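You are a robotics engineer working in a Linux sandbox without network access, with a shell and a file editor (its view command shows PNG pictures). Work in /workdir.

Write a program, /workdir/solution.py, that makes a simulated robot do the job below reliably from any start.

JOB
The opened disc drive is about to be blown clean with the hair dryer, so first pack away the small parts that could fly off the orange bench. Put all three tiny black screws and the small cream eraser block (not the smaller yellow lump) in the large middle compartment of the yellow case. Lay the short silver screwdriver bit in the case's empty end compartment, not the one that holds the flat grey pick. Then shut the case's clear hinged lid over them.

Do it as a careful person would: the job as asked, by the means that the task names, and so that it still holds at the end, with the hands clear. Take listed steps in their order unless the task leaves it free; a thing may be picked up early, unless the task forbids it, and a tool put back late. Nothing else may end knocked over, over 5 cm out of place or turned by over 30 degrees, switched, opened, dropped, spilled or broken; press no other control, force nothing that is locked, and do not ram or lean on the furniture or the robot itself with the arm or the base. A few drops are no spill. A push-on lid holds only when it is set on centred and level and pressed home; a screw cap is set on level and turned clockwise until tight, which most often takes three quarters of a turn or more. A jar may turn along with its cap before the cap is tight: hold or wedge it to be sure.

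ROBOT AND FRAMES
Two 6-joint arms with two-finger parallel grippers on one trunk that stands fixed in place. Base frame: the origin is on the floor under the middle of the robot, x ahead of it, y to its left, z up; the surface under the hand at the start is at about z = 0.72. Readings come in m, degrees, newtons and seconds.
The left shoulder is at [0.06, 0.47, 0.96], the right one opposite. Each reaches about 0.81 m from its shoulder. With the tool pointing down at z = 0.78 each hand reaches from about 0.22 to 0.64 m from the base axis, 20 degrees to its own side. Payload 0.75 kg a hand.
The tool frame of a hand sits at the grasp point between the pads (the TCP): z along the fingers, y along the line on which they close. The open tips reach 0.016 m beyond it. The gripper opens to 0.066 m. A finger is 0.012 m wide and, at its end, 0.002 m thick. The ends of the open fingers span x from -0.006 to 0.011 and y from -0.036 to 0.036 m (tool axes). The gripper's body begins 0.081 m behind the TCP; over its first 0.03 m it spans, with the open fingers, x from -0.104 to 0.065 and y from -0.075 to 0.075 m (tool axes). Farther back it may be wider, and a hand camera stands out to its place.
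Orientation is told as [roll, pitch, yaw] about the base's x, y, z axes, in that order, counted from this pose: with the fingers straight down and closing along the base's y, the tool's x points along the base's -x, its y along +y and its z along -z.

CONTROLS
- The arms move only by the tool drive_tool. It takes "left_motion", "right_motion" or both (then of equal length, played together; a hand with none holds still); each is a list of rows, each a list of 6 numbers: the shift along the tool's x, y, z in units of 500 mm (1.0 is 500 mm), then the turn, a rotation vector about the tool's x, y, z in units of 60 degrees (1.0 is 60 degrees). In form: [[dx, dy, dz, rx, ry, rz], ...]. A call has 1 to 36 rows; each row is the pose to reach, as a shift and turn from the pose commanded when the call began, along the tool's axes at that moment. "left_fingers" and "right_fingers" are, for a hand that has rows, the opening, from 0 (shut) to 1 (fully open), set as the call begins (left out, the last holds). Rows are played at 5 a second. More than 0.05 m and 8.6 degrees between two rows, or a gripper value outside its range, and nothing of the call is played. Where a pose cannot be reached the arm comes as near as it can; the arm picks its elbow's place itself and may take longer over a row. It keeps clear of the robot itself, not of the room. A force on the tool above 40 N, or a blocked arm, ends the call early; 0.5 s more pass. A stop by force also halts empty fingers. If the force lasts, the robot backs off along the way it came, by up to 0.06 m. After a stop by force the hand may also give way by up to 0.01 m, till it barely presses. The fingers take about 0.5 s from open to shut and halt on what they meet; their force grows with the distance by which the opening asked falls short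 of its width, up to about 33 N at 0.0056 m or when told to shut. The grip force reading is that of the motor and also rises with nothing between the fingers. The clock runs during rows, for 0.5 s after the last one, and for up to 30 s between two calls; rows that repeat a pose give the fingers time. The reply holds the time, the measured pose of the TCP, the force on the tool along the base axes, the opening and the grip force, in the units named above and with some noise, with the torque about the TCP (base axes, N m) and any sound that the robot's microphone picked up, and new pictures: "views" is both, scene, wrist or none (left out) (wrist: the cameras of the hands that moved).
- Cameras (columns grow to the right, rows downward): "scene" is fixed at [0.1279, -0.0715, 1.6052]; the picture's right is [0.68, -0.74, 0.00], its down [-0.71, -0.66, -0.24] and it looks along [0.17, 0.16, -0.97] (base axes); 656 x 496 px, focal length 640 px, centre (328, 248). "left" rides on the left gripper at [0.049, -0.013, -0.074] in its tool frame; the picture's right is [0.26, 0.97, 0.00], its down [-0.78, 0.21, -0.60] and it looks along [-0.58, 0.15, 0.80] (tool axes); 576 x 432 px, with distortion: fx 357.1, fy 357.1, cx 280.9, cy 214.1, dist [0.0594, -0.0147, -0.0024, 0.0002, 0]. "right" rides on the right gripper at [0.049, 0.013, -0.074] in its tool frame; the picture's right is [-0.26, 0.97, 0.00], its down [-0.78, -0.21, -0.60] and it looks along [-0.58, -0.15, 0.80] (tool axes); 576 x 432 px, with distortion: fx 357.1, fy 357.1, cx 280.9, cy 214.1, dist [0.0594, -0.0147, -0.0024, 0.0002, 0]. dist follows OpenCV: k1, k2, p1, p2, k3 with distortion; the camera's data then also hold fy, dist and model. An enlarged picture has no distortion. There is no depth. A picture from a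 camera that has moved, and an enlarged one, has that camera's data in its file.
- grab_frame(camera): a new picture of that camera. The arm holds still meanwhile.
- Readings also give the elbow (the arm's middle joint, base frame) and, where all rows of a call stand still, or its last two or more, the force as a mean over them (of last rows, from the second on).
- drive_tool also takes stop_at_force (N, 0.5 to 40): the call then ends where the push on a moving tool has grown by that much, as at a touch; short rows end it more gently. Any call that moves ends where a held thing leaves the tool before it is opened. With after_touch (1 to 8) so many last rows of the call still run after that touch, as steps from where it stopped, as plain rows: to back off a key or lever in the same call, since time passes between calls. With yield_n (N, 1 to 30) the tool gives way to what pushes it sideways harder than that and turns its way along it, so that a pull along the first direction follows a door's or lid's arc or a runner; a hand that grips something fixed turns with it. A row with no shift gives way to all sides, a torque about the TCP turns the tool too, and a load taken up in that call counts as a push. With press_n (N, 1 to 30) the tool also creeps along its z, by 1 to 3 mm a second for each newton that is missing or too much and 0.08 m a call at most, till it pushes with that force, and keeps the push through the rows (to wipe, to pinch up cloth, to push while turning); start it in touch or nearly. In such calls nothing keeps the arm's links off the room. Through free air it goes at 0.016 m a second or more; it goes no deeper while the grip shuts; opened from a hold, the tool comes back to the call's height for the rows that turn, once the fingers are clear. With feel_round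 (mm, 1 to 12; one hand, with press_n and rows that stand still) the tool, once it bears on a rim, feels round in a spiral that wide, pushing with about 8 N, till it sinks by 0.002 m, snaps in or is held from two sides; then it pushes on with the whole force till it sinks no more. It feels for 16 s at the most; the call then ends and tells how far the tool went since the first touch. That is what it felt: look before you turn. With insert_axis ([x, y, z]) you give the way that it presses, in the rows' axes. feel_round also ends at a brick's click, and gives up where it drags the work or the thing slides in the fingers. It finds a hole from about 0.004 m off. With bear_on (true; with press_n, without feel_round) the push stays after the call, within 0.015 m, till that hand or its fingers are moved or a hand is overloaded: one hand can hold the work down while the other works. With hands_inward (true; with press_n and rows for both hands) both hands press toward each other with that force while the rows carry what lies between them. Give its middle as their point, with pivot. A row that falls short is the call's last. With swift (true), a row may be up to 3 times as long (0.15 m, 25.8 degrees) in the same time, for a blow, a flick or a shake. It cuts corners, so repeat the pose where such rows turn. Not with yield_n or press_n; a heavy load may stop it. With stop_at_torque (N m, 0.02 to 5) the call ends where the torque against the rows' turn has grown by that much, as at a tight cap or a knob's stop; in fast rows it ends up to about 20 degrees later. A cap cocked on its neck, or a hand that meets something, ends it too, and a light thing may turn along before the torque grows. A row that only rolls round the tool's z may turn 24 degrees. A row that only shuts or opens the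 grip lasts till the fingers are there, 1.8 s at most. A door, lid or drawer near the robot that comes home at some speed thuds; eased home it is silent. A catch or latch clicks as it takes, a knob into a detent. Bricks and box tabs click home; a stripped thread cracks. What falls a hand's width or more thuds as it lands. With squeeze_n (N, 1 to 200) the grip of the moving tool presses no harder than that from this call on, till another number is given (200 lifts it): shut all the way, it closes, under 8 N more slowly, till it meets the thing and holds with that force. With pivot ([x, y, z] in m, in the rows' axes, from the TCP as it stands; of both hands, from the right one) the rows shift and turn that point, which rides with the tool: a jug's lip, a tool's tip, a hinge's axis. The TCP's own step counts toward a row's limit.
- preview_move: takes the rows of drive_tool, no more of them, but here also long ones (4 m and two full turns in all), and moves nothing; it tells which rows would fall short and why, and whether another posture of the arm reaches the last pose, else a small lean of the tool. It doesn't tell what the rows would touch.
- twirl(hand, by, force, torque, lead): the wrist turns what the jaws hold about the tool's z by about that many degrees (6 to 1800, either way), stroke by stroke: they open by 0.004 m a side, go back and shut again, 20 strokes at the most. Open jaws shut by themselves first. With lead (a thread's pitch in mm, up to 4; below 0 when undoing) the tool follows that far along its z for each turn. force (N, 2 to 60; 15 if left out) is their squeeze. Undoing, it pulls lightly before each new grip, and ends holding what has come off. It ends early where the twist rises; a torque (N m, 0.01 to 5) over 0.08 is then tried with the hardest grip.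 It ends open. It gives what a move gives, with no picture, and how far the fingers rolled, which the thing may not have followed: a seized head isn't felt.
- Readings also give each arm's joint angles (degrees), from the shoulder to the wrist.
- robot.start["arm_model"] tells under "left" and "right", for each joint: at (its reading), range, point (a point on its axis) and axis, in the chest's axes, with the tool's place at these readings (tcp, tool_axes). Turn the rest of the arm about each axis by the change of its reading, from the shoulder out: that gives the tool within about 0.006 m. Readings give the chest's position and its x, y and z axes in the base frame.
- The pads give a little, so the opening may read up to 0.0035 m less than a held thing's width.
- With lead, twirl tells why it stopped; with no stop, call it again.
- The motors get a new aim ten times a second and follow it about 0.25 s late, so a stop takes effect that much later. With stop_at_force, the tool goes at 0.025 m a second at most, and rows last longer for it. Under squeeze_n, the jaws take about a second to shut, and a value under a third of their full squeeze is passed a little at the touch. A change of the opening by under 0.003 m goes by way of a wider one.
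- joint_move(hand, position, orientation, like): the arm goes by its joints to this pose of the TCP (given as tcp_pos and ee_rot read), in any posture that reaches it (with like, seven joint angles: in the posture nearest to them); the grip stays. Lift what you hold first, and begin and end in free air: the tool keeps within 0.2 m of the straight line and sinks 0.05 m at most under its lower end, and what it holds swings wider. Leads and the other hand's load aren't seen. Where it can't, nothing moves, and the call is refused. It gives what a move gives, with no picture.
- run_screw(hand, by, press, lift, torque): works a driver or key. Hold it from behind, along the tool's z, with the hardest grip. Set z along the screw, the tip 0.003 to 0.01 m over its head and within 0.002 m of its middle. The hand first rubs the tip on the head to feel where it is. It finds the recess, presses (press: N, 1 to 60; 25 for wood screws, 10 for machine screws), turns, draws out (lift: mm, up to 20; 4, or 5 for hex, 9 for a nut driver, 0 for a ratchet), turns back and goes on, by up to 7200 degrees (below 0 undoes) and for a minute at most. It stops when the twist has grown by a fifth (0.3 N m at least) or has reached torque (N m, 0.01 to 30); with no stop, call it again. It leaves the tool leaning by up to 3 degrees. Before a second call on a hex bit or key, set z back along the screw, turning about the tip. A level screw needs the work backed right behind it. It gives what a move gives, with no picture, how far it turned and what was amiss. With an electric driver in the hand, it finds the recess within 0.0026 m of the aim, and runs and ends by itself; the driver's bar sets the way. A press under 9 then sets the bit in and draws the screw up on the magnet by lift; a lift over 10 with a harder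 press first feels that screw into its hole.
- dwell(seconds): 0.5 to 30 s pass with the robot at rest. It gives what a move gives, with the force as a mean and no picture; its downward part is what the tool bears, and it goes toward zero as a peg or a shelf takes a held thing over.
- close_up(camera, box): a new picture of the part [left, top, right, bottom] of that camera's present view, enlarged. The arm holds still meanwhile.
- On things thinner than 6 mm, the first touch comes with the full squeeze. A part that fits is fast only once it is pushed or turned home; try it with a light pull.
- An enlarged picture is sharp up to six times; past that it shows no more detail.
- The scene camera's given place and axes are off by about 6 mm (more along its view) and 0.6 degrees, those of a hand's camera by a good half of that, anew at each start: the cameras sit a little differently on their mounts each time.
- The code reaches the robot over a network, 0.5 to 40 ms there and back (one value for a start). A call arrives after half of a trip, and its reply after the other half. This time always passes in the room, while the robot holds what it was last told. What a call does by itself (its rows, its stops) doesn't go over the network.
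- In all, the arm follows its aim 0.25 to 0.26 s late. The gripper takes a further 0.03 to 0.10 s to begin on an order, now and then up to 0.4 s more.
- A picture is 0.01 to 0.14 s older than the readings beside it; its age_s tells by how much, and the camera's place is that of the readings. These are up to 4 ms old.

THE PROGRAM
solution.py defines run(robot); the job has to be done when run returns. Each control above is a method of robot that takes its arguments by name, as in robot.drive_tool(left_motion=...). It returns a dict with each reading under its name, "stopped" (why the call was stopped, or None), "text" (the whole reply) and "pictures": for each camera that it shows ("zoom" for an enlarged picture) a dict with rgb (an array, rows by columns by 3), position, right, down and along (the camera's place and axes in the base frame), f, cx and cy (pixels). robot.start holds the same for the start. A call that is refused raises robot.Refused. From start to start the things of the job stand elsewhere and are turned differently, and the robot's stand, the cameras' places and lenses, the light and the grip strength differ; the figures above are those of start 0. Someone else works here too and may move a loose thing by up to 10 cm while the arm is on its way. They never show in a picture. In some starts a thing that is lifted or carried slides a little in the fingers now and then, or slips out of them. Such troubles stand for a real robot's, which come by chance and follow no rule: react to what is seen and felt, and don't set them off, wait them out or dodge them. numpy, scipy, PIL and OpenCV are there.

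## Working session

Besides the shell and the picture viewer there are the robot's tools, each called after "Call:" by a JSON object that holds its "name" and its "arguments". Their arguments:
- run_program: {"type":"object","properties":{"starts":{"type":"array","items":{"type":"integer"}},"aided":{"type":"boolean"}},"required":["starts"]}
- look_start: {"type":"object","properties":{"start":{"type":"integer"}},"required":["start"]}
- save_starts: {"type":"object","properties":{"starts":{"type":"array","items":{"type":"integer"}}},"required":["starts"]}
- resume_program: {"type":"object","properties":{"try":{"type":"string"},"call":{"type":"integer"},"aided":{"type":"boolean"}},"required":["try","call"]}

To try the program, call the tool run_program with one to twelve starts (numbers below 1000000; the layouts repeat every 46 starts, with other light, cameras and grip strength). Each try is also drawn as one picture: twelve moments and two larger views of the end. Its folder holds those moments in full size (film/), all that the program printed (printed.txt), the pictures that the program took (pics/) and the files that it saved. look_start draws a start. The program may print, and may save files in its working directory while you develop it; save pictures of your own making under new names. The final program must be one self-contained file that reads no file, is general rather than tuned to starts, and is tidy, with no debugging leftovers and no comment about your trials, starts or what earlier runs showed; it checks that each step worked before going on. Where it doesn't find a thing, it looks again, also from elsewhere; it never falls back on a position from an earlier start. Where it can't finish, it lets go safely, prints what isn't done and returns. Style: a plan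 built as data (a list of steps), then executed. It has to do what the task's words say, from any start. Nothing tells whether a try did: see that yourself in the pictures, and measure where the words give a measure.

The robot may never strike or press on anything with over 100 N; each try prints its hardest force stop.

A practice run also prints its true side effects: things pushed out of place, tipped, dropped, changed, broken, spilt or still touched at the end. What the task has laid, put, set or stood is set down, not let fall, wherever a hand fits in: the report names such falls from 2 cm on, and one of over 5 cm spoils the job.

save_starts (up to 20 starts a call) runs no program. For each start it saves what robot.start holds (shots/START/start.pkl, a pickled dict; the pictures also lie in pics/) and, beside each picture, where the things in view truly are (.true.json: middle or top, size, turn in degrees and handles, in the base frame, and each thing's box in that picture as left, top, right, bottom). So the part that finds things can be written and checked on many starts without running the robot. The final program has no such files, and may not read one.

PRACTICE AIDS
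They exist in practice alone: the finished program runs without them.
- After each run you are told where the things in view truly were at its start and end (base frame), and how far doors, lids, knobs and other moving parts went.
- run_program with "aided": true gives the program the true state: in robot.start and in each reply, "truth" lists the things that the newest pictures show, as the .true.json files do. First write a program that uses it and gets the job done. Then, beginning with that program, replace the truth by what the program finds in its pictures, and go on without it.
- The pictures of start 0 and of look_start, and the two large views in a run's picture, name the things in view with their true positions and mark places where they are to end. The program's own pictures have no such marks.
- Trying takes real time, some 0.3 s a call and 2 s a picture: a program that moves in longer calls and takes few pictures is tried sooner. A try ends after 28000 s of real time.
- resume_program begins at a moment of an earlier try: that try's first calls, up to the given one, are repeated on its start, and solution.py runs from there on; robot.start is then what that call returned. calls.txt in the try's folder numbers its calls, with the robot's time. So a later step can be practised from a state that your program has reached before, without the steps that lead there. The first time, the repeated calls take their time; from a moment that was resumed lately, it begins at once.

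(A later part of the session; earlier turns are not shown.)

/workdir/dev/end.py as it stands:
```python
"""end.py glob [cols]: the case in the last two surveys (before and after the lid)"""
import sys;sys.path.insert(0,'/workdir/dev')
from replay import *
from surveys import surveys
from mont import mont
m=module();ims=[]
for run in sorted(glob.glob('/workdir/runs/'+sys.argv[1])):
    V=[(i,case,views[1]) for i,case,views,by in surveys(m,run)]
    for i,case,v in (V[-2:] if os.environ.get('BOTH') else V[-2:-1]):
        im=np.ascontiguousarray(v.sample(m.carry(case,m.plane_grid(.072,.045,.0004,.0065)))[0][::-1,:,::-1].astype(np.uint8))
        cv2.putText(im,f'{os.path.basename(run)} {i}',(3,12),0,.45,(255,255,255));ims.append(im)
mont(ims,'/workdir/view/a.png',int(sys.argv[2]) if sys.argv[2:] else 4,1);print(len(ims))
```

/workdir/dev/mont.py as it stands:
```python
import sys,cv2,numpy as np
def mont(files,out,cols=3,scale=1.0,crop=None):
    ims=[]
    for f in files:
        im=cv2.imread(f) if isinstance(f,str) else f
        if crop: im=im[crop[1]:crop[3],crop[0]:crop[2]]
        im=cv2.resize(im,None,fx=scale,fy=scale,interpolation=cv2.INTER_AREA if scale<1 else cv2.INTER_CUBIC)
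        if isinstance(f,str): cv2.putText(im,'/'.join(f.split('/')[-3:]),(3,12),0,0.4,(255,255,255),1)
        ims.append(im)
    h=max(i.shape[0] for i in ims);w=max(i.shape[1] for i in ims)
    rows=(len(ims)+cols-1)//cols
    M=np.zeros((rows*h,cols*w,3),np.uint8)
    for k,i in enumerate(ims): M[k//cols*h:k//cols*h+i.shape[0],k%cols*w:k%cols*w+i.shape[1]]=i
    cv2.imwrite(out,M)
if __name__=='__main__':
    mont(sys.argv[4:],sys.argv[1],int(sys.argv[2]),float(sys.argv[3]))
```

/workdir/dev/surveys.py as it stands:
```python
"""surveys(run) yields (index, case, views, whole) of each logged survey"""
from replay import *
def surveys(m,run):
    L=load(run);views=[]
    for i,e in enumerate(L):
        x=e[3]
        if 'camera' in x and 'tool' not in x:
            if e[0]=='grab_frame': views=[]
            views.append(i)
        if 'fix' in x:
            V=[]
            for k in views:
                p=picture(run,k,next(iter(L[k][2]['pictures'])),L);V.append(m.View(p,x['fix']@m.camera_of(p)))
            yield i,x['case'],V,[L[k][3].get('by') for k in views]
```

```bash
cd /workdir; cat parts/70_job.py; cat dev/wrap.py
```

```text
# ---------------------------------------------------------------- the job

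WORK_MIDDLE, WORK_HALF = (0.45, 0.0), (0.27, 0.46)
SEARCH_RADIUS = 0.4
MOST_MISSES = 3


class Job:
    def __init__(self, robot):
        self.link = Link(robot)
        self.arms = {side: Arm(self.link, side) for side in ("left", "right")}
        self.scene_fix = None
        self.room = None
        self.parts = []
        self.missed = []
        self.tried = []
        self.taken = Counter()

    # ---- moving about

    def travel(self, arm, goal, gap, tolerance=6 * MM):
        """Take the empty hand to a pose; the fingers are set once they are well above the bench."""
        routes = list(high_routes(arm, goal))
        route = choose_route(arm, self.room, routes, min(gap, arm.gap)) if self.room else routes[0]
        if route is None:
            raise Trouble(f"the {arm.side} hand has no free way")
        if norm(tip_of(route[0]) - arm.tip()) > 12 * MM:
            arm.move(route[:1], 20 * MM, 12 * MM)
        if norm(tip_of(route[-2]) - tip_of(goal)) > MM:
            arm.move(route[1:-1], gap=gap)
            arm.move([goal], 20 * MM, tolerance)
        else:
            arm.move(route[1:-1], tolerance=tolerance, gap=gap)

    def park(self, but=None):
        for arm in self.arms.values():
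            home = pose([0.28, 0.4 * np.sign(arm.shoulder[1]), 0.98], DOWN)
            if arm is not but and norm(arm.tip() - tip_of(home)) > 40 * MM:
                self.travel(arm, home, FULL_GAP, 20 * MM)

    def carry_over(self, arm, goals, width):
        """Carry a held part to above the first of the poses to which a way is free; returns that pose."""
        for goal in goals:
            route = choose_route(arm, self.room, low_routes(arm, self.room.case, raised(goal, CARRY_HEIGHT)), width)
            if route:
                for station in route:
                    arm.move([station], 20 * MM, 5 * MM)
                return goal
        raise Trouble(f"the {arm.side} hand has no free way with its load")

    # ---- looking

    def scene_view(self, box=None):
        picture = self.link.picture("scene", box)
        return View(picture, (np.eye(4) if self.scene_fix is None else self.scene_fix) @ camera_of(picture))

    def locate_case(self, whole):
        """The case and a close view of it; the first time, the camera's place is corrected to make it lie level."""
        guess = spot_case(whole)
        if guess is None:
            raise Trouble("the yellow case is not in view")
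        close = self.scene_view(zoom_box(whole, square_round(guess[:3, 3], 85 * MM)))
        first = self.scene_fix is None
        spread = np.r_[20 * MM, 20 * MM, np.array([20 * MM, 0.6 * DEG, 0.6 * DEG]) * (1 if first else 0.01), 5 * DEG]
        fits = [fit_case(close, guess @ pose(rotation=turn(2, angle)), spread, 10 * MM, np.arange(-4, 5, 2) * DEG)
                for angle in (0, np.pi)]
        found, pieces = max(fits, key=lambda fit: inside_match(close, fit[0]))
        if len(pieces) < 40:
            raise Trouble("the rim of the case does not show")
        case = on_bench(found[:2, 3], yaw_of(found))
        if first:
            self.scene_fix = case @ invert(found)
            whole.camera, close.camera = self.scene_fix @ whole.camera, self.scene_fix @ close.camera
        return case, close

    def bench_views(self, whole, case):
        """Enlarged views that cover the bench round the case."""
        size = np.array(whole.rgb.shape[1::-1])
        count = int(whole.pixel_size(case[:3, 3]) / (0.65 * MM)) + 1
        points = carry(on_bench(WORK_MIDDLE), plane_grid(*WORK_HALF, 20 * MM, 0)).reshape(-1, 3)
        tiles = np.unique(whole.project(points[norm(points - case[:3, 3]) < SEARCH_RADIUS]) * count // size, axis=0)
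        boxes = [np.r_[np.maximum(tile * size / count - 4, 0), np.minimum((tile + 1) * size / count + 4, size)]
                 for tile in tiles if 0 <= tile.min() and tile.max() < count]
        return [self.scene_view([int(edge) for edge in box]) for box in boxes]

    def survey(self):
        """Map the bench with both arms out of the way."""
        self.park()
        whole = self.scene_view()
        case, close = self.locate_case(whole)
        lid_view = self.scene_view(zoom_box(whole, lid_corners(case, *np.arange(0, 181, 30) * DEG)))
        patch = Patch(self.bench_views(whole, case), on_bench(WORK_MIDDLE), *WORK_HALF, 0.5 * MM)
        self.room = Room(case, measure_lid(lid_view, case), patch, whole)
        self.parts = parts_beside(patch, whole, case, self.room.lid_angle) + parts_inside(close, case)

    def shoot_case(self, arm, posture):
        """A shot of the case from the viewpoint that comes nearest to a posture of the arm."""
        case = self.room.case
        frames, _ = viewpoints(arm, case[:3, 3])
        frame = frames[norm(arm.joints_for(frames) - posture).argmin()] if len(frames) else arm.tool_at(posture)
        self.travel(arm, frame, FULL_GAP, 15 * MM)
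        view, joints = arm.look(square_round(case[:3, 3], 85 * MM))
        found, pieces = fit_case(view, case, np.r_[[30 * MM] * 3, [6 * DEG] * 3], 55 * MM,
                                 np.arange(-14, 15, 2) * DEG, np.arange(0.91, 1.1, 0.03))
        if len(pieces) <= 25:
            raise Trouble("the rim of the case does not show")
        return Shot(view, joints, trace_rim(view, found, MM))

    def calibrate(self, side):
        """Find the errors of an arm's readings from six views of the case's rim; three more are in reserve."""
        arm, case, shots = self.arms[side], self.room.case, []
        self.park(but=arm)
        arm.errors = np.zeros_like(arm.errors)
        postures = arm.joints_for(viewpoints(arm, case[:3, 3])[0])
        if len(postures) < 9:
            raise Trouble(f"the {side} camera cannot get near the case")
        postures = postures[spread_out(postures * [2, 2, 1, 2, 2, 1], int(np.abs(postures[:, 5]).argmin()), 9)]
        for posture in [*sorted(postures[:6], key=lambda joints: -joints[5]), *postures[6:]]:
            with suppress(Trouble):
                shots.append(self.shoot_case(arm, posture))
                fit_errors(arm, case, shots, 2.0)
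            if len(shots) == 6:
                break
        if len(shots) < 5 or refine_errors(arm, case, shots) < 5:
            raise Trouble(f"the {side} camera's views of the case do not agree")
        self.park()
        if norm(self.locate_case(self.scene_view())[0][:3, 3] - case[:3, 3]) > 3 * MM:
            raise Trouble("the case has moved meanwhile")

    def look_from_hand(self, arm, frame, target):
        """Add what a hand camera sees round a point to the known parts."""
        self.park(but=arm)
        self.travel(arm, frame, FULL_GAP, 15 * MM)
        view, _ = arm.look(square_round(target, 90 * MM))
        patch = Patch([view], on_bench(target), 0.12, 0.12, 0.3 * MM)
        found = parts_beside(patch, view, self.room.case, self.room.lid_angle)
        if norm(target - self.room.case[:3, 3]) < MM:
            found += parts_inside(view, self.room.case)
        self.parts += [part for part in found if not any(map(part.matches, self.parts))]

    def lookouts(self, target, count):
        """Arms and poses for looks at a point, the first from straight above."""
        options = [(arm, frame, toward) for arm in self.arms.values() for frame, toward in zip(*viewpoints(arm, target))
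                   if toward[2] > 0.8]
        ways = np.array([toward for _, _, toward in options])
        for k in spread_out(ways, int(ways[:, 2].argmax()), count) if options else ():
            yield *options[k][:2], target

    def search(self, enough, widely):
        """Look into the case with the hands, and then over the bench round it, until enough has been seen."""
        middle = self.room.case[:3, 3]
        targets = carry(on_bench(WORK_MIDDLE), plane_grid(0.15, 0.3, 0.15, 0)).reshape(-1, 3) if widely else ()
        targets = sorted((target for target in targets if not self.room.is_built_up(target)),
                         key=lambda target: norm(target - middle))
        for lookout in itertools.chain(self.lookouts(middle, 3), *(self.lookouts(target, 1) for target in targets)):
            if enough():
                return
            with suppress(Trouble):
                self.look_from_hand(*lookout)

    def find_again(self, arm, part):
        """The part as the hand camera sees it from close by."""
        half = part.kind.length / 2 + 25 * MM
        view, _ = arm.look(square_round(part.centre, half))
        patch = Patch([view], on_bench(part.centre), half + 10 * MM, half + 10 * MM, 0.2 * MM, part.in_case)
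        for other in sorted(patch.parts(), key=lambda other: norm(other.centre - part.centre)):
            if other.kind is part.kind and norm(other.centre - part.centre) < (5 * MM if part.in_case else 14 * MM):
                if part.kind is SCREW:
                    other, likeness = fit_screw(view, replace(other, yaw=part.yaw))
                else:
                    likeness = np.cos(4 * wrap(other.yaw - part.yaw, np.pi)) * (np.cos(other.yaw - part.yaw) ** 2 > 0.5)
                if likeness > 0.65:
                    return replace(other, yaw=part.yaw + wrap(other.yaw - part.yaw, np.pi))
        raise Trouble(f"the {part.kind.name} is not where it was seen")

    def sight_case(self, arm):
        """The case as the hand camera sees it from close by."""
        view, _ = arm.look(carry(self.room.case, CASE_CORNERS))
        inside = Patch([view], shifted(self.room.case, UP * (RIM - PART_HEIGHT / 2)), 62 * MM, 34 * MM, MM)
        bench_showing = np.sum((inside.morph(inside.tint, cv2.MORPH_OPEN, 6 * MM) > 0.26) & inside.clear)
        view.clear[:] = 1
        spread = np.r_[2 * MM, 2 * MM, 0.5 * MM, 0.2 * DEG, 0.2 * DEG, 1.5 * DEG]
        found, pieces = refine_case(view, self.room.case, spread, trace_rim(view, self.room.case, 4 * MM))
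        if len(pieces) < 8 or bench_showing > 250:
            raise Trouble("the case is not where it was seen")
        return found

    # ---- handling a part

    def approach(self, part, spot):
        """Bring an open hand over a part; the grip is chosen anew if it lies otherwise than it seemed from afar."""
        self.room.take_out(part)
        for _ in range(3):
            grip = plan_grip(self.arms.values(), self.room, part, spot, self.tried)
            self.tried.append(grip.touching())
            self.park(but=grip.arm)
            self.travel(grip.arm, backed_off(grip.touching(), HOVER), grip.width + GRASP_ROOM, 3.5 * MM)
            part = self.find_again(grip.arm, part)
            if part.upright == grip.part.upright and abs(part.yaw - grip.part.yaw) < 15 * DEG:
                return replace(grip, part=part)
            self.tried.pop()
        raise Trouble(f"the views of the {part.kind.name} do not agree")

    def straddle(self, grip):
        """Feel for the surface on both sides of the part and bring the open fingers to the height of the grip."""
        arm, touching = grip.arm, grip.touching()
        arm.move([backed_off(touching, 13 * MM)], 6 * MM, 2.5 * MM)
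        arm.move([shifted(touching, UP * 4.5 * MM)], 3 * MM, np.array([1.5, 1.5, 2.5]) * MM)
        arm.feel_down(touching, 6 * MM, 2.5 * MM)
        grip.surface = arm.tip()[2] - tip_of(touching)[2]
        if grip.surface > 6.5 * MM:
            raise Trouble(f"the fingers do not get down beside the {grip.part.kind.name}")
        if grip.part.upright:
            arm.move([grip.holding()], 3 * MM, np.array([1.3, 1.3, 1.0]) * MM)

    def check_hold(self, grip):
        if not grip.arm.holds_something() or not -4.5 * MM < grip.arm.read("finger_gap") - grip.width < 3 * MM:
            raise Trouble(f"the {grip.part.kind.name} is not properly in the fingers")

    def lift(self, grip):
        arm, part = grip.arm, grip.part
        if part.kind is SCREW and not arm.nip(pressing=not part.upright):
            arm.let_go()
            raise Trouble("the fingers do not feel the screw")
        self.taken[part.kind] += 1
        arm.set_fingers(0, 6, pressing=True, squeeze_n=part.kind.squeeze)
        arm.move([raised(grip.holding(), CARRY_HEIGHT, True)], 6 * MM, 5 * MM)
        self.check_hold(grip)

    def lay(self, grip, spot):
        arm = grip.arm
        release = self.carry_over(arm, plan_releases(grip, self.room, spot)[0][:12], grip.width)
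        release = self.sight_case(arm) @ invert(self.room.case) @ shifted(release, UP * max(grip.surface, 0))
        arm.move([raised(release, RIM + 5 * MM + grip.height)], 5 * MM, np.array([1.2, 1.2, 2.5]) * MM)
        self.check_hold(grip)
        arm.glide([release], 3 * MM)
        tip, goal = arm.tip(), tip_of(release)
        if norm((tip - goal)[:2]) > 6 * MM or tip[2] > max(goal[2], BENCH_Z + RIM) + 3 * MM:
            raise Trouble(f"the {grip.part.kind.name} does not go into its compartment")
        arm.let_go()
        arm.glide([raised(release, CARRY_HEIGHT)], 4 * MM)

    def put_back(self, grip):
        """Set down what the fingers hold, if possible where it came from."""
        arm, grasp = grip.arm, grip.holding()
        with suppress(Trouble):
            if norm(arm.tip() - tip_of(grasp)) > 50 * MM:
                arm.move([raised(arm.tool(), CARRY_HEIGHT)], 6 * MM)
                self.carry_over(arm, [raised(grasp, CARRY_HEIGHT, True)], arm.read("finger_gap"))
            arm.move([backed_off(grasp, 8 * MM)], 6 * MM)
        with suppress(Trouble):
            arm.feel_down(arm.tool(), arm.tip()[2] - BENCH_Z)
        arm.let_go()

    def transfer(self, part, spot):
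        try:
            grip = self.approach(part, spot)
        except Trouble:
            self.missed.append(part)
            raise
        self.straddle(grip)
        try:
            self.lift(grip)
            self.lay(grip, spot)
        except Trouble:
            if grip.arm.holds_something():
                self.put_back(grip)
            raise

    # ---- the steps

    def loose(self, kind):
        """Parts that are still to be packed, the surest first, without those that the hands keep missing."""
        misses = {part: sum(map(part.matches, self.missed)) for part in self.parts}
        parts = [part for part in self.parts if part.kind is kind and not part.packed and misses[part] < MOST_MISSES]
        return sorted(parts, key=lambda part: part.doubt + 0.3 * misses[part])

    def signs(self, kind, number):
        """Two signs that so many parts are packed: they show in their compartment, and they lie nowhere else."""
        packed = sum(part.kind is kind and part.packed for part in self.parts)
        return min(packed, self.taken[kind]) >= number, len(self.loose(kind)) <= len(kind.spots) - number

    def dismiss_look_alikes(self, kind):
        """With all parts of a kind in the case, whatever else looks like one is something different."""
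        if self.signs(kind, len(kind.spots))[0]:
            self.missed += MOST_MISSES * self.loose(kind)

    def pack(self, kind, number):
        self.dismiss_look_alikes(kind)
        self.search(lambda: self.loose(kind) or all(self.signs(kind, number)), widely=True)
        if not all(self.signs(kind, number)):
            if not self.loose(kind):
                raise Trouble(f"no {kind.name} is to be seen")
            self.transfer(self.loose(kind)[0], kind.spots[number - 1])
            self.survey()
            self.search(lambda: self.signs(kind, number)[0], widely=False)
            if not any(self.signs(kind, number)):
                raise Trouble(f"the {kind.name} is not in its compartment")
        self.tried = []
        self.dismiss_look_alikes(kind)

    def check_contents(self, kind):
        number = len(kind.spots)
        self.search(lambda: self.signs(kind, number)[0], widely=True)
        if not any(self.signs(kind, number)):
            self.pack(kind, number)

    def shut_lid(self):
        arm, arc = plan_lid_push(list(self.arms.values()), self.room)
        self.park(but=arm)
        self.travel(arm, arc[0], 0, 3 * MM)
        clicks, self.room.lid_angle = self.link.clicks, 0.0
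        arm.glide(arc[1:], 5 * MM)
        for firmness in (4 * MM, 10 * MM):
            if self.link.clicks == clicks:
                arm.feel_down(arc[-1], 15 * MM, firmness)
        caught = self.link.clicks > clicks or arm.tip()[2] < tip_of(arc[-1])[2] + 4 * MM
        arm.glide([raised(arc[-1], 45 * MM)], 5 * MM)
        self.survey()
        if not caught or self.room.lid_angle > 12 * DEG:
            raise Trouble("the lid has not caught")


@dataclass(frozen=True)
class Step:
    what: str
    action: Callable
    arguments: tuple = ()
    tries: int = 3


PLAN = [
    Step("map the bench", Job.survey),
    Step("calibrate the left arm", Job.calibrate, ("left",)),
    Step("calibrate the right arm", Job.calibrate, ("right",)),
    Step("put the first screw in the middle compartment", Job.pack, (SCREW, 1), tries=10),
    Step("put the second screw in the middle compartment", Job.pack, (SCREW, 2), tries=10),
    Step("put the third screw in the middle compartment", Job.pack, (SCREW, 3), tries=10),
    Step("put the eraser in the middle compartment", Job.pack, (ERASER, 1), tries=10),
    Step("lay the bit in the empty end compartment", Job.pack, (BIT, 1), tries=10),
    Step("check that the screws are still in the case", Job.check_contents, (SCREW,), tries=12),
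    Step("check that the eraser is still in the case", Job.check_contents, (ERASER,), tries=8),
    Step("check that the bit is still in the case", Job.check_contents, (BIT,), tries=8),
    Step("shut the lid", Job.shut_lid),
    Step("take the hands clear", Job.park),
]


def carry_out(job, step):
    """Whether the step worked; after each failure the arms withdraw and the bench is mapped anew."""
    for _ in range(step.tries):
        try:
            step.action(job, *step.arguments)
            return True
        except Trouble as trouble:
            print(f"Could not {step.what} at this attempt: {trouble}.")
        with suppress(Trouble):
            job.survey()
    return False


def run(robot):
    job = Job(robot)
    for number, step in enumerate(PLAN):
        if not carry_out(job, step):
            print("Not done: " + "; ".join(left.what for left in PLAN[number:]) + ".")
            return
    print("The screws, the eraser and the bit are packed and the lid is shut.")


# ================= dev wrapper
import pickle, sys, time, traceback, functools
np.set_printoptions(precision=2, suppress=True, linewidth=200)
LOG = []
TXT = open('dev.txt', 'w') if __name__ != 'devsrc' else sys.stdout
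def say(*a):
    print(len(LOG) - 1, *a, file=TXT); TXT.flush()
def strip(r):
    r = dict(r); r['pictures'] = {c: {k: v for k, v in p.items() if k != 'rgb'} for c, p in r.get('pictures', {}).items()}; return r
class Recorder:
    def __init__(s, robot):
        s._r = robot; s.start = robot.start; s.Refused = robot.Refused; LOG.append(['start', {}, strip(robot.start), {}])
    def __getattr__(s, name):
        def f(**kw):
            r = getattr(s._r, name)(**kw); LOG.append([name, kw, strip(r), {}])
            ex = [l for l in r['text'].split('\n') if not l.startswith(('left_', 'right_', 'chest', 'clock', 'left joints', 'right joints', 'truth', 'taken')) and 'times; it has' not in l]
            if ex or r['stopped']: say('   !!', r['stopped'], ex)
            return r
        return f
def hook(owner, name, after):
    f = owner[name] if isinstance(owner, dict) else getattr(owner, name)
    @functools.wraps(f)
    def g(*a, **k):
        t = time.process_time(); r = f(*a, **k); g.dt = time.process_time() - t
        try: after(r, *a, **k)
        except Exception: say('hook', name, traceback.format_exc())
        return r
    if isinstance(owner, dict): owner[name] = g
    else: setattr(owner, name, g)
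G = globals()
def _look(r, arm, pts, *a, **k): LOG[-1][3].update(camera=r[0].camera, tool=arm.tool_at(r[1]), gap=arm.read('finger_gap'), joints=r[1], by=sys._getframe(2).f_code.co_name, side=arm.side, points=pts, case=JOB[0].room.case if JOB and JOB[0].room else None)
hook(Arm, 'look', _look)
hook(Job, 'scene_view', lambda r, j, *a, **k: LOG[-1][3].update(camera=r.camera, by=sys._getframe(2).f_code.co_name))
JOB = []; FS = []
hook(G, 'fit_screw', lambda r, *a: FS.append(r[1]))
hook(Job, '__init__', lambda r, j, *a: JOB.append(j))
hook(Arm, 'follow', lambda r, arm, path, gap=None, learning=.4: LOG[-1][3].update(side=arm.side, path=np.array(path), aim=arm.aim, q=arm.joints(), ways=arm.ways, tip=arm.tip(), lead=arm.lead.copy(), press=not learning, err=(arm.tip() - tip_of(arm.tool_at(path[-1]))) / MM, by=sys._getframe(2).f_code.co_name + '/' + sys._getframe(3).f_code.co_name))
def _cal(n, arm, case, shots):
    e = arm.errors; say('cal', arm.side, e[:6] / DEG, e[6:9] / MM, e[9:12] / DEG, e[12:] / MM, n, [(len(s.seen[0]), round(float(np.sqrt(np.mean(s.misses(arm, case, e) ** 2))), 2)) for s in shots]); LOG[-1][3].update(errors=e)
hook(G, 'refine_errors', _cal)
def _pp(j, p): return p.kind.name[0] + ('+' if p.packed else '?' if p.in_case else '') + '(%d,%d|%.2f)' % (*((carry(invert(j.room.case), p.centre) if p.in_case else p.centre)[:2] / MM), p.doubt)
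def _sur(r, j):
    say('survey', j.room.case[:2, 3] / MM, round(yaw_of(j.room.case) / DEG, 1), 'lid', round(j.room.lid_angle / DEG), *[_pp(j, p) for p in j.parts]); LOG[-1][3].update(case=j.room.case, fix=j.scene_fix)
hook(Job, 'survey', _sur)
hook(Job, 'look_from_hand', lambda r, j, arm, f, t: say('  handlook', arm.side, t[:2] / MM, *[_pp(j, p) for p in j.parts]))
hook(Job, 'find_again', lambda r, j, arm, p: (say('  seen', p.kind.name, (r.centre - p.centre)[:2] / MM, round(wrap(r.yaw - p.yaw, np.pi) / DEG, 1), 'up' if r.upright else '', round(FS[-1], 2) if p.kind is SCREW else ''), LOG[-1][3].update(kind=p.kind.name, centre=r.centre, yaw=r.yaw)))
hook(Job, 'sight_case', lambda r, j, arm: say('  case off', (invert(j.room.case) @ r)[:3, 3] / MM, round(yaw_of(invert(j.room.case) @ r) / DEG, 1)))
hook(Job, 'check_hold', lambda r, j, g: say('  holds', g.arm.read('finger_gap'), 'z', round((g.arm.tip()[2] - BENCH_Z) / MM)))
hook(Arm, 'feel_down', lambda r, arm, f, *a, **k: say('  touch', (arm.tip() - tip_of(f)) / MM))
def _glide(r, arm, st, pace):
    if pace < 10 * MM: c = invert(JOB[0].room.case); say('  glide', carry(c, tip_of(st[-1])) / MM, 'err', c[:3, :3] @ (arm.tip() - tip_of(st[-1])) / MM)
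hook(Arm, 'glide', _glide)
hook(G, 'plan_grip', lambda g, arms, room, p, *a: say('grip', p.kind.name, p.centre[:2] / MM, g.arm.side, np.array([g.across, g.pitch, g.roll]) / DEG, 't', round(plan_grip.dt, 1)))
hook(G, 'plan_lid_push', lambda r, arms, room: say('lid', r[0].side, (invert(room.case) @ r[1][0])[:3, [0, 2]].T.ravel(), 't', round(plan_lid_push.dt, 1)))
hook(Trouble, '__init__', lambda r, t, msg: say('TROUBLE', msg))
PLAN = [Step(s.what, getattr(Job, s.action.__name__), s.arguments, s.tries) for s in PLAN]
_run = G.get('run')
def run(robot):
    try:
        (G.get('trial') or _run)(Recorder(robot))
    except Exception:
        say(traceback.format_exc()); print(traceback.format_exc()[-400:])
    finally:
        if __name__ != 'devsrc': pickle.dump(LOG, open('log.pkl', 'wb'))
```

```bash
cd /workdir; python dev/end.py '040*'
```

```text
12
```

View /workdir/view/a.png

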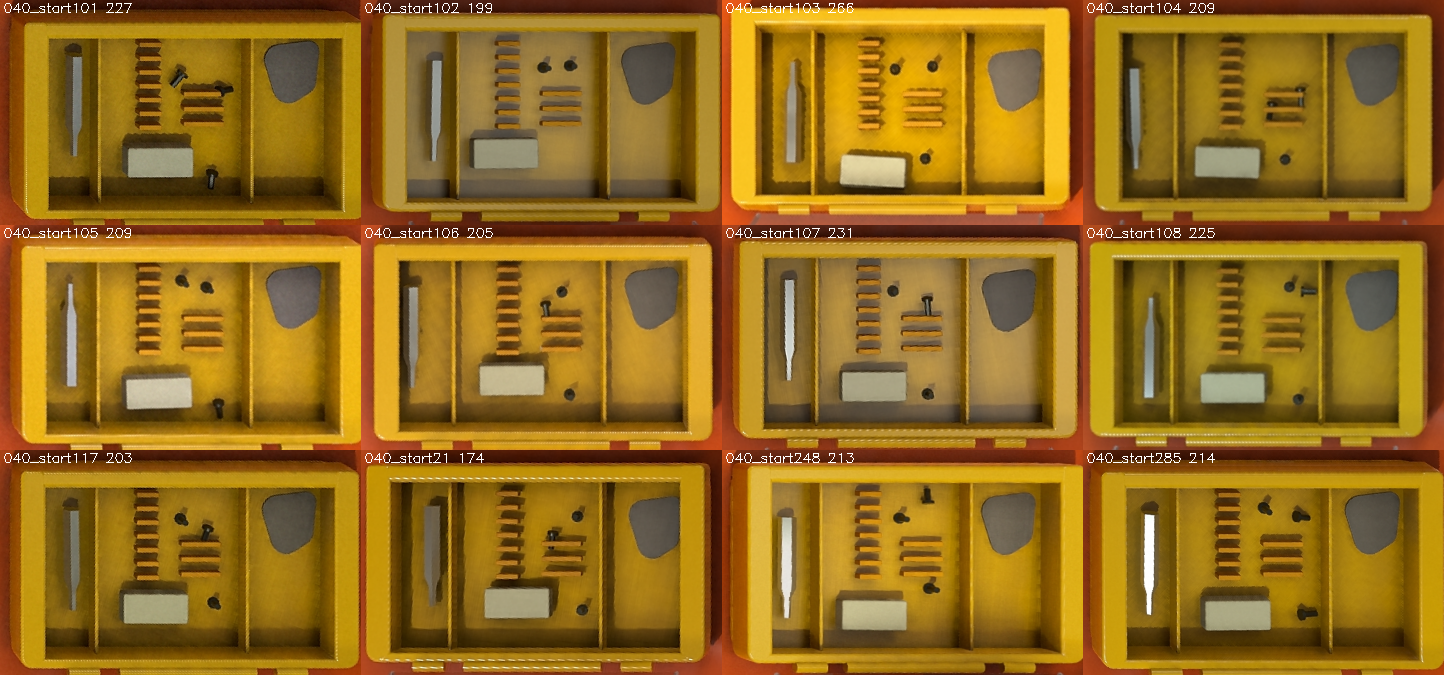

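```bash
cd /workdir; cat runs/040_start104/dev.txt | cut -c1-220; ls runs/040_start104 runs/040_start104/film
```

```text
11 survey [478.04 -68.67] 0.2 lid 110 s(426,-162|0.29) s(305,138|0.24) s(522,146|0.24) b(424,-9|0.02) e(505,39|0.06) s?(-54,28|1.27)
23 cal left [-0.64 -0.19  0.41  2.02 -0.65 -1.37] [-0.6   3.51 -2.84] [-0.12 -0.2  -0.16] [-3.76  0.43  0.07] 6 [(62, 0.31), (62, 0.24), (62, 0.16), (62, 0.3), (62, 0.23), (62, 0.55)]
38 cal right [ 1.01  0.22 -0.41 -1.46 -0.1   0.75] [-3.26 -0.01  5.55] [ 0.24 -0.12 -0.03] [-0.92 -1.56  0.02] 6 [(60, 0.41), (56, 0.3), (62, 0.31), (62, 0.49), (57, 0.35), (62, 0.2)]
41 grip screw [522.   146.75] left [240.  -5.   0.] t 0.9
44   seen screw [1.22 1.35] 0.0 up 0.92
48   touch [ 1.33 -1.59  0.34]
57   holds 0.0008 z 32
60   case off [-0.21 -0.4   0.51] 0.0
61   holds 0.0008 z 26
62   glide [10.74 16.7  13.03] err [ 0.2  -1.17  2.49]
64   glide [10.74 16.7  32.  ] err [ 0.79 -0.45 -0.03]
75 survey [478.06 -68.67] 0.2 lid 110 s(426,-162|0.28) s(305,138|0.24) b(424,-9|0.02) e(505,39|0.05) s?(-54,28|1.28)
77   handlook right [478.06 -68.67] s(426,-162|0.28) s(305,138|0.24) b(424,-9|0.02) e(505,39|0.05) s?(-54,28|1.28) s+(13,4|1.27)
77 grip screw [305.75 138.5 ] left [315.   0.   0.] t 1.5
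81   seen screw [-0.8  1.9] 0.0 up 0.93
85   touch [ 0.72 -0.5   0.49]
91   holds 0.0008 z 31
94   case off [-0.4  -0.56 -0.29] -0.2
95   holds 0.0008 z 26
96   glide [ 0.11 16.32 13.75] err [ 0.44 -0.58  0.23]
98   glide [ 0.11 16.32 32.  ] err [ 0.58 -0.11 -3.03]
109 survey [478.04 -68.67] 0.2 lid 110 s(426,-162|0.29) b(424,-9|0.02) e(505,39|0.05) s+(2,3|1.24) s?(-54,28|1.27)
111   handlook right [478.04 -68.67] s(426,-162|0.29) b(424,-9|0.02) e(505,39|0.05) s+(2,3|1.24) s?(-54,28|1.27) s+(14,4|1.25)
111 grip screw [ 426.75 -162.75] right [  0. -10.   0.] t 0.9
114   seen screw [-0.47 -0.25] 0.0 up 0.94
118   touch [-0.32 -0.14  0.96]
127   holds 0.0008 z 32
132   case off [ 0.19 -0.09  0.79] 0.1
133   holds 0.0008 z 26
134   glide [ 11.05 -18.09   9.99] err [-0.77 -0.54 -0.18]
136   glide [ 11.05 -18.09  32.  ] err [-0.31 -0.09 -1.15]
147 survey [478.06 -68.67] 0.2 lid 110 b(424,-9|0.02) e(505,39|0.05) s+(8,-18|1.25) s+(2,3|1.24) s?(-54,28|1.27)
149   handlook right [478.06 -68.67] b(424,-9|0.02) e(505,39|0.05) s+(8,-18|1.25) s+(2,3|1.24) s?(-54,28|1.27) s+(13,4|1.29)
149 grip eraser [505.62  39.12] right [180.  30.  10.] t 2.1
153   seen eraser [-0.69  0.24] 0.2  
159   touch [1.09 0.67 1.55]
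161   holds 0.0114 z 32
165   case off [-0.99 -0.49  0.14] 0.1
167   holds 0.011 z 27
168   glide [-11.35 -19.46  13.93] err [ 0.48 -0.26 -0.03]
170   glide [-11.35 -19.46  32.  ] err [0.32 2.27 0.37]
181 survey [478.04 -68.65] 0.1 lid 110 b(424,-9|0.02) s+(8,-18|1.26) s+(3,3|1.24) s?(-54,27|1.27) e+(-14,-20|1.03)
181 grip bit [424.44  -9.22] right [ 0. 20.  5.] t 2.0
184   seen bit [-1.82  0.05] -0.2  
188   touch [0.92 1.3  1.32]
190   holds 0.0053 z 32
194   case off [-0.35  0.12 -0.01] 1.1
195   holds 0.0053 z 25
196   glide [-46.03  -0.54  16.34] err [-0.15 -0.4   0.58]
198   glide [-46.03  -0.54  32.  ] err [ 0.64 -0.07 -0.68]
209 survey [476.89 -68.63] 0.1 lid 110 s+(3,3|1.23) s?(-54,27|1.29) e+(-14,-20|1.03) b+(-52,-2|1.03)
211   handlook right [476.89 -68.63] s+(3,3|1.23) s?(-54,27|1.29) e+(-14,-20|1.03) b+(-52,-2|1.03) s+(8,-18|1.25)
213   handlook right [476.89 -68.63] s+(3,3|1.23) s?(-54,27|1.29) e+(-14,-20|1.03) b+(-52,-2|1.03) s+(8,-18|1.25)
216   handlook left [476.89 -68.63] s+(3,3|1.23) s?(-54,27|1.29) e+(-14,-20|1.03) b+(-52,-2|1.03) s+(8,-18|1.25)
219   handlook right [450.   0.] s+(3,3|1.23) s?(-54,27|1.29) e+(-14,-20|1.03) b+(-52,-2|1.03) s+(8,-18|1.25)
221   handlook right [ 450. -150.] s+(3,3|1.23) s?(-54,27|1.29) e+(-14,-20|1.03) b+(-52,-2|1.03) s+(8,-18|1.25)
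224   handlook left [600.   0.] s+(3,3|1.23) s?(-54,27|1.29) e+(-14,-20|1.03) b+(-52,-2|1.03) s+(8,-18|1.25)
227   handlook right [ 600. -150.] s+(3,3|1.23) s?(-54,27|1.29) e+(-14,-20|1.03) b+(-52,-2|1.03) s+(8,-18|1.25)
230   handlook right [300.   0.] s+(3,3|1.23) s?(-54,27|1.29) e+(-14,-20|1.03) b+(-52,-2|1.03) s+(8,-18|1.25)
232   handlook right [ 300. -150.] s+(3,3|1.23) s?(-54,27|1.29) e+(-14,-20|1.03) b+(-52,-2|1.03) s+(8,-18|1.25)
235   handlook left [450. 150.] s+(3,3|1.23) s?(-54,27|1.29) e+(-14,-20|1.03) b+(-52,-2|1.03) s+(8,-18|1.25)
238   handlook right [ 450. -300.] s+(3,3|1.23) s?(-54,27|1.29) e+(-14,-20|1.03) b+(-52,-2|1.03) s+(8,-18|1.25)
241   handlook left [600. 150.] s+(3,3|1.23) s?(-54,27|1.29) e+(-14,-20|1.03) b+(-52,-2|1.03) s+(8,-18|1.25)
244   handlook right [ 600. -300.] s+(3,3|1.23) s?(-54,27|1.29) e+(-14,-20|1.03) b+(-52,-2|1.03) s+(8,-18|1.25)
247   handlook left [300. 150.] s+(3,3|1.23) s?(-54,27|1.29) e+(-14,-20|1.03) b+(-52,-2|1.03) s+(8,-18|1.25)
250   handlook right [ 300. -300.] s+(3,3|1.23) s?(-54,27|1.29) e+(-14,-20|1.03) b+(-52,-2|1.03) s+(8,-18|1.25)
253   handlook left [450. 300.] s+(3,3|1.23) s?(-54,27|1.29) e+(-14,-20|1.03) b+(-52,-2|1.03) s+(8,-18|1.25)
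255   handlook left [600. 300.] s+(3,3|1.23) s?(-54,27|1.29) e+(-14,-20|1.03) b+(-52,-2|1.03) s+(8,-18|1.25)
257   handlook left [300. 300.] s+(3,3|1.23) s?(-54,27|1.29) e+(-14,-20|1.03) b+(-52,-2|1.03) s+(8,-18|1.25)
257 lid right [-0.7  -0.7  -0.09  0.06  0.06 -1.  ] t 0.8
262    !! None ['heard: click']
262   glide [-0.   21.   19.48] err [-0.74  0.08  1.66]
263   glide [-0. 21. 45.] err [1.83 1.52 0.87]
274 survey [476.94 -68.49] 0.1 lid 0 s+(3,-1|1.27) s+(6,4|1.29) e+(-16,-22|1.25) b+(-51,-2|1.01)
runs/040_start104:
calls.txt
dev.txt
film
film.png
log.pkl
pics
printed.txt
solution.py

runs/040_start104/film:
00_0s.png
01_25s.png
02_47s.png
03_86s.png
04_111s.png
05_136s.png
06_173s.png
07_219s.png
08_271s.png
09_357s.png
10_448s.png
11_519s.png
```

Call:
{"name": "run_program", "arguments": {"starts": [109,110,111,112,113,114,116,119,120,121,122,123]}}

```text
start 109: the program ran to its end; ended at 338 s after 230 calls; force stops 0; side effects: none; picture: runs/041_start109/film.png
truly, at the start (base frame, m): screw case middle well top [0.492, -0.033, 0.723], turned -45.0 degrees; eraser middle [0.422, 0.05, 0.723], turned -157.0 degrees; driver bit middle [0.366, -0.101, 0.723], turned -122.0 degrees; screw case near well top [0.463, -0.062, 0.723], turned -45.0 degrees; clear case lid middle [0.535, -0.068, 0.774], turned to 110.0 degrees (shut 0.0, open 180.0); screw case middle [0.495, -0.028, 0.729], turned -45.0 degrees; red meter plug middle [0.343, 0.366, 0.758], turned -57.0 degrees; test lead middle [0.306, 0.341, 0.73]; prying pick middle [0.515, 0.013, 0.724], turned -45.0 degrees; network plug middle [0.28, 0.36, 0.724], turned -92.0 degrees; zero knob middle [0.386, 0.398, 0.755], turned to -0.0 degrees (shut -90.0, open 90.0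); range dial middle [0.343, 0.417, 0.756], turned to -0.0 degrees (shut 0.0, open 330.0); black meter plug middle [0.298, 0.435, 0.758], turned -57.0 degrees; test lead middle [0.349, 0.439, 0.748]; laser sled middle [0.601, 0.297, 0.76], slid to 0.0 (shut 0.0, open 0.016); near memory clip middle [0.64, 0.162, 0.748], turned to 0.0 degrees (shut 0.0, open 4.0)
truly, at the end (base frame, m): screw case middle well top [0.49, -0.034, 0.723], turned -45.0 degrees; eraser middle [0.502, -0.054, 0.726], turned -137.0 degrees; driver bit middle [0.461, -0.064, 0.726], turned -36.0 degrees; screw case near well top [0.46, -0.064, 0.723], turned -45.0 degrees; clear case lid middle [0.493, -0.03, 0.739], turned to -0.0 degrees (shut 0.0, open 180.0); black meter plug middle [0.298, 0.435, 0.758], turned -57.0 degrees; range dial middle [0.343, 0.417, 0.756], turned to -0.0 degrees (shut 0.0, open 330.0); red meter plug middle [0.343, 0.366, 0.758], turned -57.0 degrees; test lead middle [0.349, 0.439, 0.748]; zero knob middle [0.386, 0.398, 0.755], turned to -0.0 degrees (shut -90.0, open 90.0); network plug middle [0.28, 0.36, 0.724], turned -92.0 degrees; test lead middle [0.306, 0.341, 0.73]; white network cable middle [0.223, 0.481, 0.736]; white usb lead middle [0.227, 0.481, 0.734]; multimeter middle [0.375, 0.435, 0.737], turned -57.0 degrees; usb plug middle [0.226, 0.497, 0.731], turned 133.0 degrees
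truly, parts that move: clear case lid turns from 0 (shut) to 180 (open) degrees: 110 at the start, -0 to 110.1 on the way, -0 at the end; zero knob turns from -90 (shut) to 90 (open) degrees: -0 at the start, -0 to -0 on the way, -0 at the end; range dial turns from 0 (shut) to 330 (open) degrees: -0 at the start, -0 to -0 on the way, -0 at the end; laser sled slides from 0 (shut) to 16 (open) mm: 0 at the start, 0 to 0 on the way, 0 at the end; near memory clip turns from 0 (shut) to 4 (open) degrees: 0 at the start, 0 to 0 on the way, 0 at the end; black laptop lid turns from 0 (shut) to 125 (open) degrees: -0 at the start, -0 to -0 on the way, -0 at the end; far memory clip turns from 0 (shut) to 4 (open) degrees: 0 at the start, 0 to 0 on the way, 0 at the end; drive spindle turns from 0 (shut) to 360 (open) degrees: -0 at the start, -0 to -0 on the way, -0 at the end
The screws, the eraser and the bit are packed and the lid is shut.

start 110: the program ran to its end; ended at 363 s after 235 calls; force stops 0; side effects: none; picture: runs/041_start110/film.png
truly, at the start (base frame, m): laptop screw middle [0.436, 0.168, 0.723], turned -3.0 degrees; screw case middle well top [0.375, -0.072, 0.723], turned -90.0 degrees; laptop screw middle [0.446, -0.194, 0.723], turned -179.0 degrees; eraser middle [0.343, 0.014, 0.723], turned -174.0 degrees; driver bit middle [0.407, 0.002, 0.723], turned 135.0 degrees; screw case near well top [0.333, -0.072, 0.723], turned -90.0 degrees; clear case lid middle [0.38, -0.126, 0.774], turned to 110.0 degrees (shut 0.0, open 180.0); hair dryer cord middle [0.493, -0.253, 0.726]; screw case middle [0.38, -0.07, 0.729], turned -90.0 degrees; prying pick middle [0.424, -0.055, 0.724], turned -90.0 degrees; red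 meter plug middle [0.551, 0.316, 0.758], turned -102.0 degrees; mains tester middle [0.622, -0.211, 0.727], turned 5.0 degrees; test lead middle [0.507, 0.325, 0.73]; flat screwdriver middle [0.665, -0.221, 0.729], turned 11.0 degrees; network plug middle [0.503, 0.356, 0.724], turned -137.0 degrees; zero knob middle [0.604, 0.308, 0.755], turned to -0.0 degrees (shut -90.0, open 90.0)
truly, at the end (base frame, m): laptop screw middle [0.381, -0.061, 0.725], turned -30.0 degrees; screw case middle well top [0.374, -0.07, 0.723], turned -90.0 degrees; eraser middle [0.372, -0.087, 0.726], turned 0.0 degrees; driver bit middle [0.325, -0.07, 0.726], turned -90.0 degrees; screw case near well top [0.333, -0.07, 0.723], turned -90.0 degrees; clear case lid middle [0.379, -0.069, 0.739], turned to -0.0 degrees (shut 0.0, open 180.0); network plug middle [0.503, 0.356, 0.724], turned -137.0 degrees; test lead middle [0.507, 0.325, 0.73]; hair dryer cord middle [0.493, -0.253, 0.726]; red meter plug middle [0.551, 0.316, 0.758], turned -102.0 degrees; white network cable middle [0.548, 0.482, 0.736]; white usb lead middle [0.551, 0.479, 0.734]; range dial middle [0.587, 0.352, 0.756], turned to -0.0 degrees (shut 0.0, open 330.0); rosin lump middle [0.592, -0.443, 0.744], turned -90.0 degrees; charger cable middle [0.551, 0.529, 0.726]; phone charger middle [0.562, 0.528, 0.731], turned 88.0 degrees
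truly, parts that move: clear case lid turns from 0 (shut) to 180 (open) degrees: 110 at the start, -0 to 110.1 on the way, -0 at the end; zero knob turns from -90 (shut) to 90 (open) degrees: -0 at the start, -0 to -0 on the way, -0 at the end; near memory clip turns from 0 (shut) to 4 (open) degrees: 0 at the start, 0 to 0 on the way, 0 at the end; range dial turns from 0 (shut) to 330 (open) degrees: -0 at the start, -0 to -0 on the way, -0 at the end; black laptop lid turns from 0 (shut) to 125 (open) degrees: -0 at the start, -0 to -0 on the way, -0 at the end; far memory clip turns from 0 (shut) to 4 (open) degrees: 0 at the start, 0 to 0 on the way, 0 at the end; laser sled slides from 0 (shut) to 16 (open) mm: 0 at the start, 0 to 0 on the way, 0 at the end
The screws, the eraser and the bit are packed and the lid is shut.

start 111: the program ran to its end; ended at 341 s after 240 calls; force stops 0; side effects: none; picture: runs/041_start111/film.png
truly, at the start (base frame, m): laptop screw middle [0.448, 0.1, 0.723], turned -5.0 degrees; screw case middle well top [0.492, -0.033, 0.723], turned -45.0 degrees; eraser middle [0.409, 0.031, 0.723], turned -126.0 degrees; driver bit middle [0.273, -0.045, 0.723], turned 160.0 degrees; screw case near well top [0.463, -0.062, 0.723], turned -45.0 degrees; clear case lid middle [0.535, -0.068, 0.774], turned to 110.0 degrees (shut 0.0, open 180.0); prying pick middle [0.515, 0.013, 0.724], turned -45.0 degrees; red meter plug middle [0.343, 0.366, 0.758], turned -57.0 degrees; screw case middle [0.495, -0.028, 0.729], turned -45.0 degrees; test lead middle [0.306, 0.341, 0.73]; zero knob middle [0.386, 0.398, 0.755], turned to -0.0 degrees (shut -90.0, open 90.0); near memory clip middle [0.64, 0.162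, 0.748], turned to 0.0 degrees (shut 0.0, open 4.0); laser sled middle [0.601, 0.297, 0.76], slid to 0.0 (shut 0.0, open 0.016); network plug middle [0.28, 0.36, 0.724], turned -92.0 degrees; range dial middle [0.343, 0.417, 0.756], turned to -0.0 degrees (shut 0.0, open 330.0); memory module middle [0.659, 0.192, 0.746], turned -40.0 degrees
truly, at the end (base frame, m): laptop screw middle [0.488, -0.01, 0.726], turned 13.0 degrees; screw case middle well top [0.49, -0.036, 0.723], turned -45.0 degrees; eraser middle [0.498, -0.053, 0.726], turned -135.0 degrees; driver bit middle [0.465, -0.06, 0.726], turned -45.0 degrees; screw case near well top [0.46, -0.065, 0.723], turned -45.0 degrees; clear case lid middle [0.493, -0.032, 0.739], turned to -0.0 degrees (shut 0.0, open 180.0); black meter plug middle [0.298, 0.435, 0.758], turned -57.0 degrees; range dial middle [0.343, 0.417, 0.756], turned to -0.0 degrees (shut 0.0, open 330.0); red meter plug middle [0.343, 0.366, 0.758], turned -57.0 degrees; test lead middle [0.349, 0.439, 0.748]; zero knob middle [0.386, 0.398, 0.755], turned to -0.0 degrees (shut -90.0, open 90.0); test lead middle [0.306, 0.341, 0.73]; network plug middle [0.28, 0.36, 0.724], turned -92.0 degrees; multimeter middle [0.375, 0.435, 0.737], turned -57.0 degrees; white network cable middle [0.223, 0.481, 0.736]; white usb lead middle [0.227, 0.481, 0.734]
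truly, parts that move: clear case lid turns from 0 (shut) to 180 (open) degrees: 110 at the start, -0 to 110.1 on the way, -0 at the end; zero knob turns from -90 (shut) to 90 (open) degrees: -0 at the start, -0 to -0 on the way, -0 at the end; near memory clip turns from 0 (shut) to 4 (open) degrees: 0 at the start, 0 to 0 on the way, 0 at the end; laser sled slides from 0 (shut) to 16 (open) mm: 0 at the start, 0 to 0 on the way, 0 at the end; range dial turns from 0 (shut) to 330 (open) degrees: -0 at the start, -0 to -0 on the way, -0 at the end; black laptop lid turns from 0 (shut) to 125 (open) degrees: -0 at the start, -0 to -0 on the way, -0 at the end; far memory clip turns from 0 (shut) to 4 (open) degrees: 0 at the start, 0 to 0 on the way, 0 at the end; drive spindle turns from 0 (shut) to 360 (open) degrees: -0 at the start, -0 to -0 on the way, -0 at the end
The screws, the eraser and the bit are packed and the lid is shut.

start 112: the program ran to its end; ended at 412 s after 242 calls; force stops 0; side effects: none; picture: runs/041_start112/film.png
truly, at the start (base frame, m): screw case middle well top [0.457, 0.002, 0.723], turned -45.0 degrees; eraser middle [0.39, 0.117, 0.723], turned 9.0 degrees; driver bit middle [0.301, 0.12, 0.723], turned -110.0 degrees; screw case near well top [0.428, -0.027, 0.723], turned -45.0 degrees; clear case lid middle [0.499, -0.033, 0.774], turned to 110.0 degrees (shut 0.0, open 180.0); laser sled middle [0.565, 0.333, 0.76], slid to 0.0 (shut 0.0, open 0.016); near memory clip middle [0.604, 0.198, 0.748], turned to 0.0 degrees (shut 0.0, open 4.0); prying pick middle [0.48, 0.048, 0.724], turned -45.0 degrees; drive spindle middle [0.602, 0.324, 0.76], turned to -0.0 degrees (shut 0.0, open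 360.0); disc tray middle [0.593, 0.339, 0.756], slid to 0.0 (shut 0.0, open 0.095); memory module middle [0.623, 0.227, 0.746], turned -40.0 degrees; disc drive middle [0.603, 0.323, 0.758], turned -56.0 degrees; opened laptop middle [0.612, 0.231, 0.74], turned -40.0 degrees; test lead middle [0.27, 0.377, 0.73]; black laptop lid middle [0.611, 0.23, 0.723], turned to -0.0 degrees (shut 0.0, open 125.0); screw case middle [0.46, 0.007, 0.729], turned -45.0 degrees
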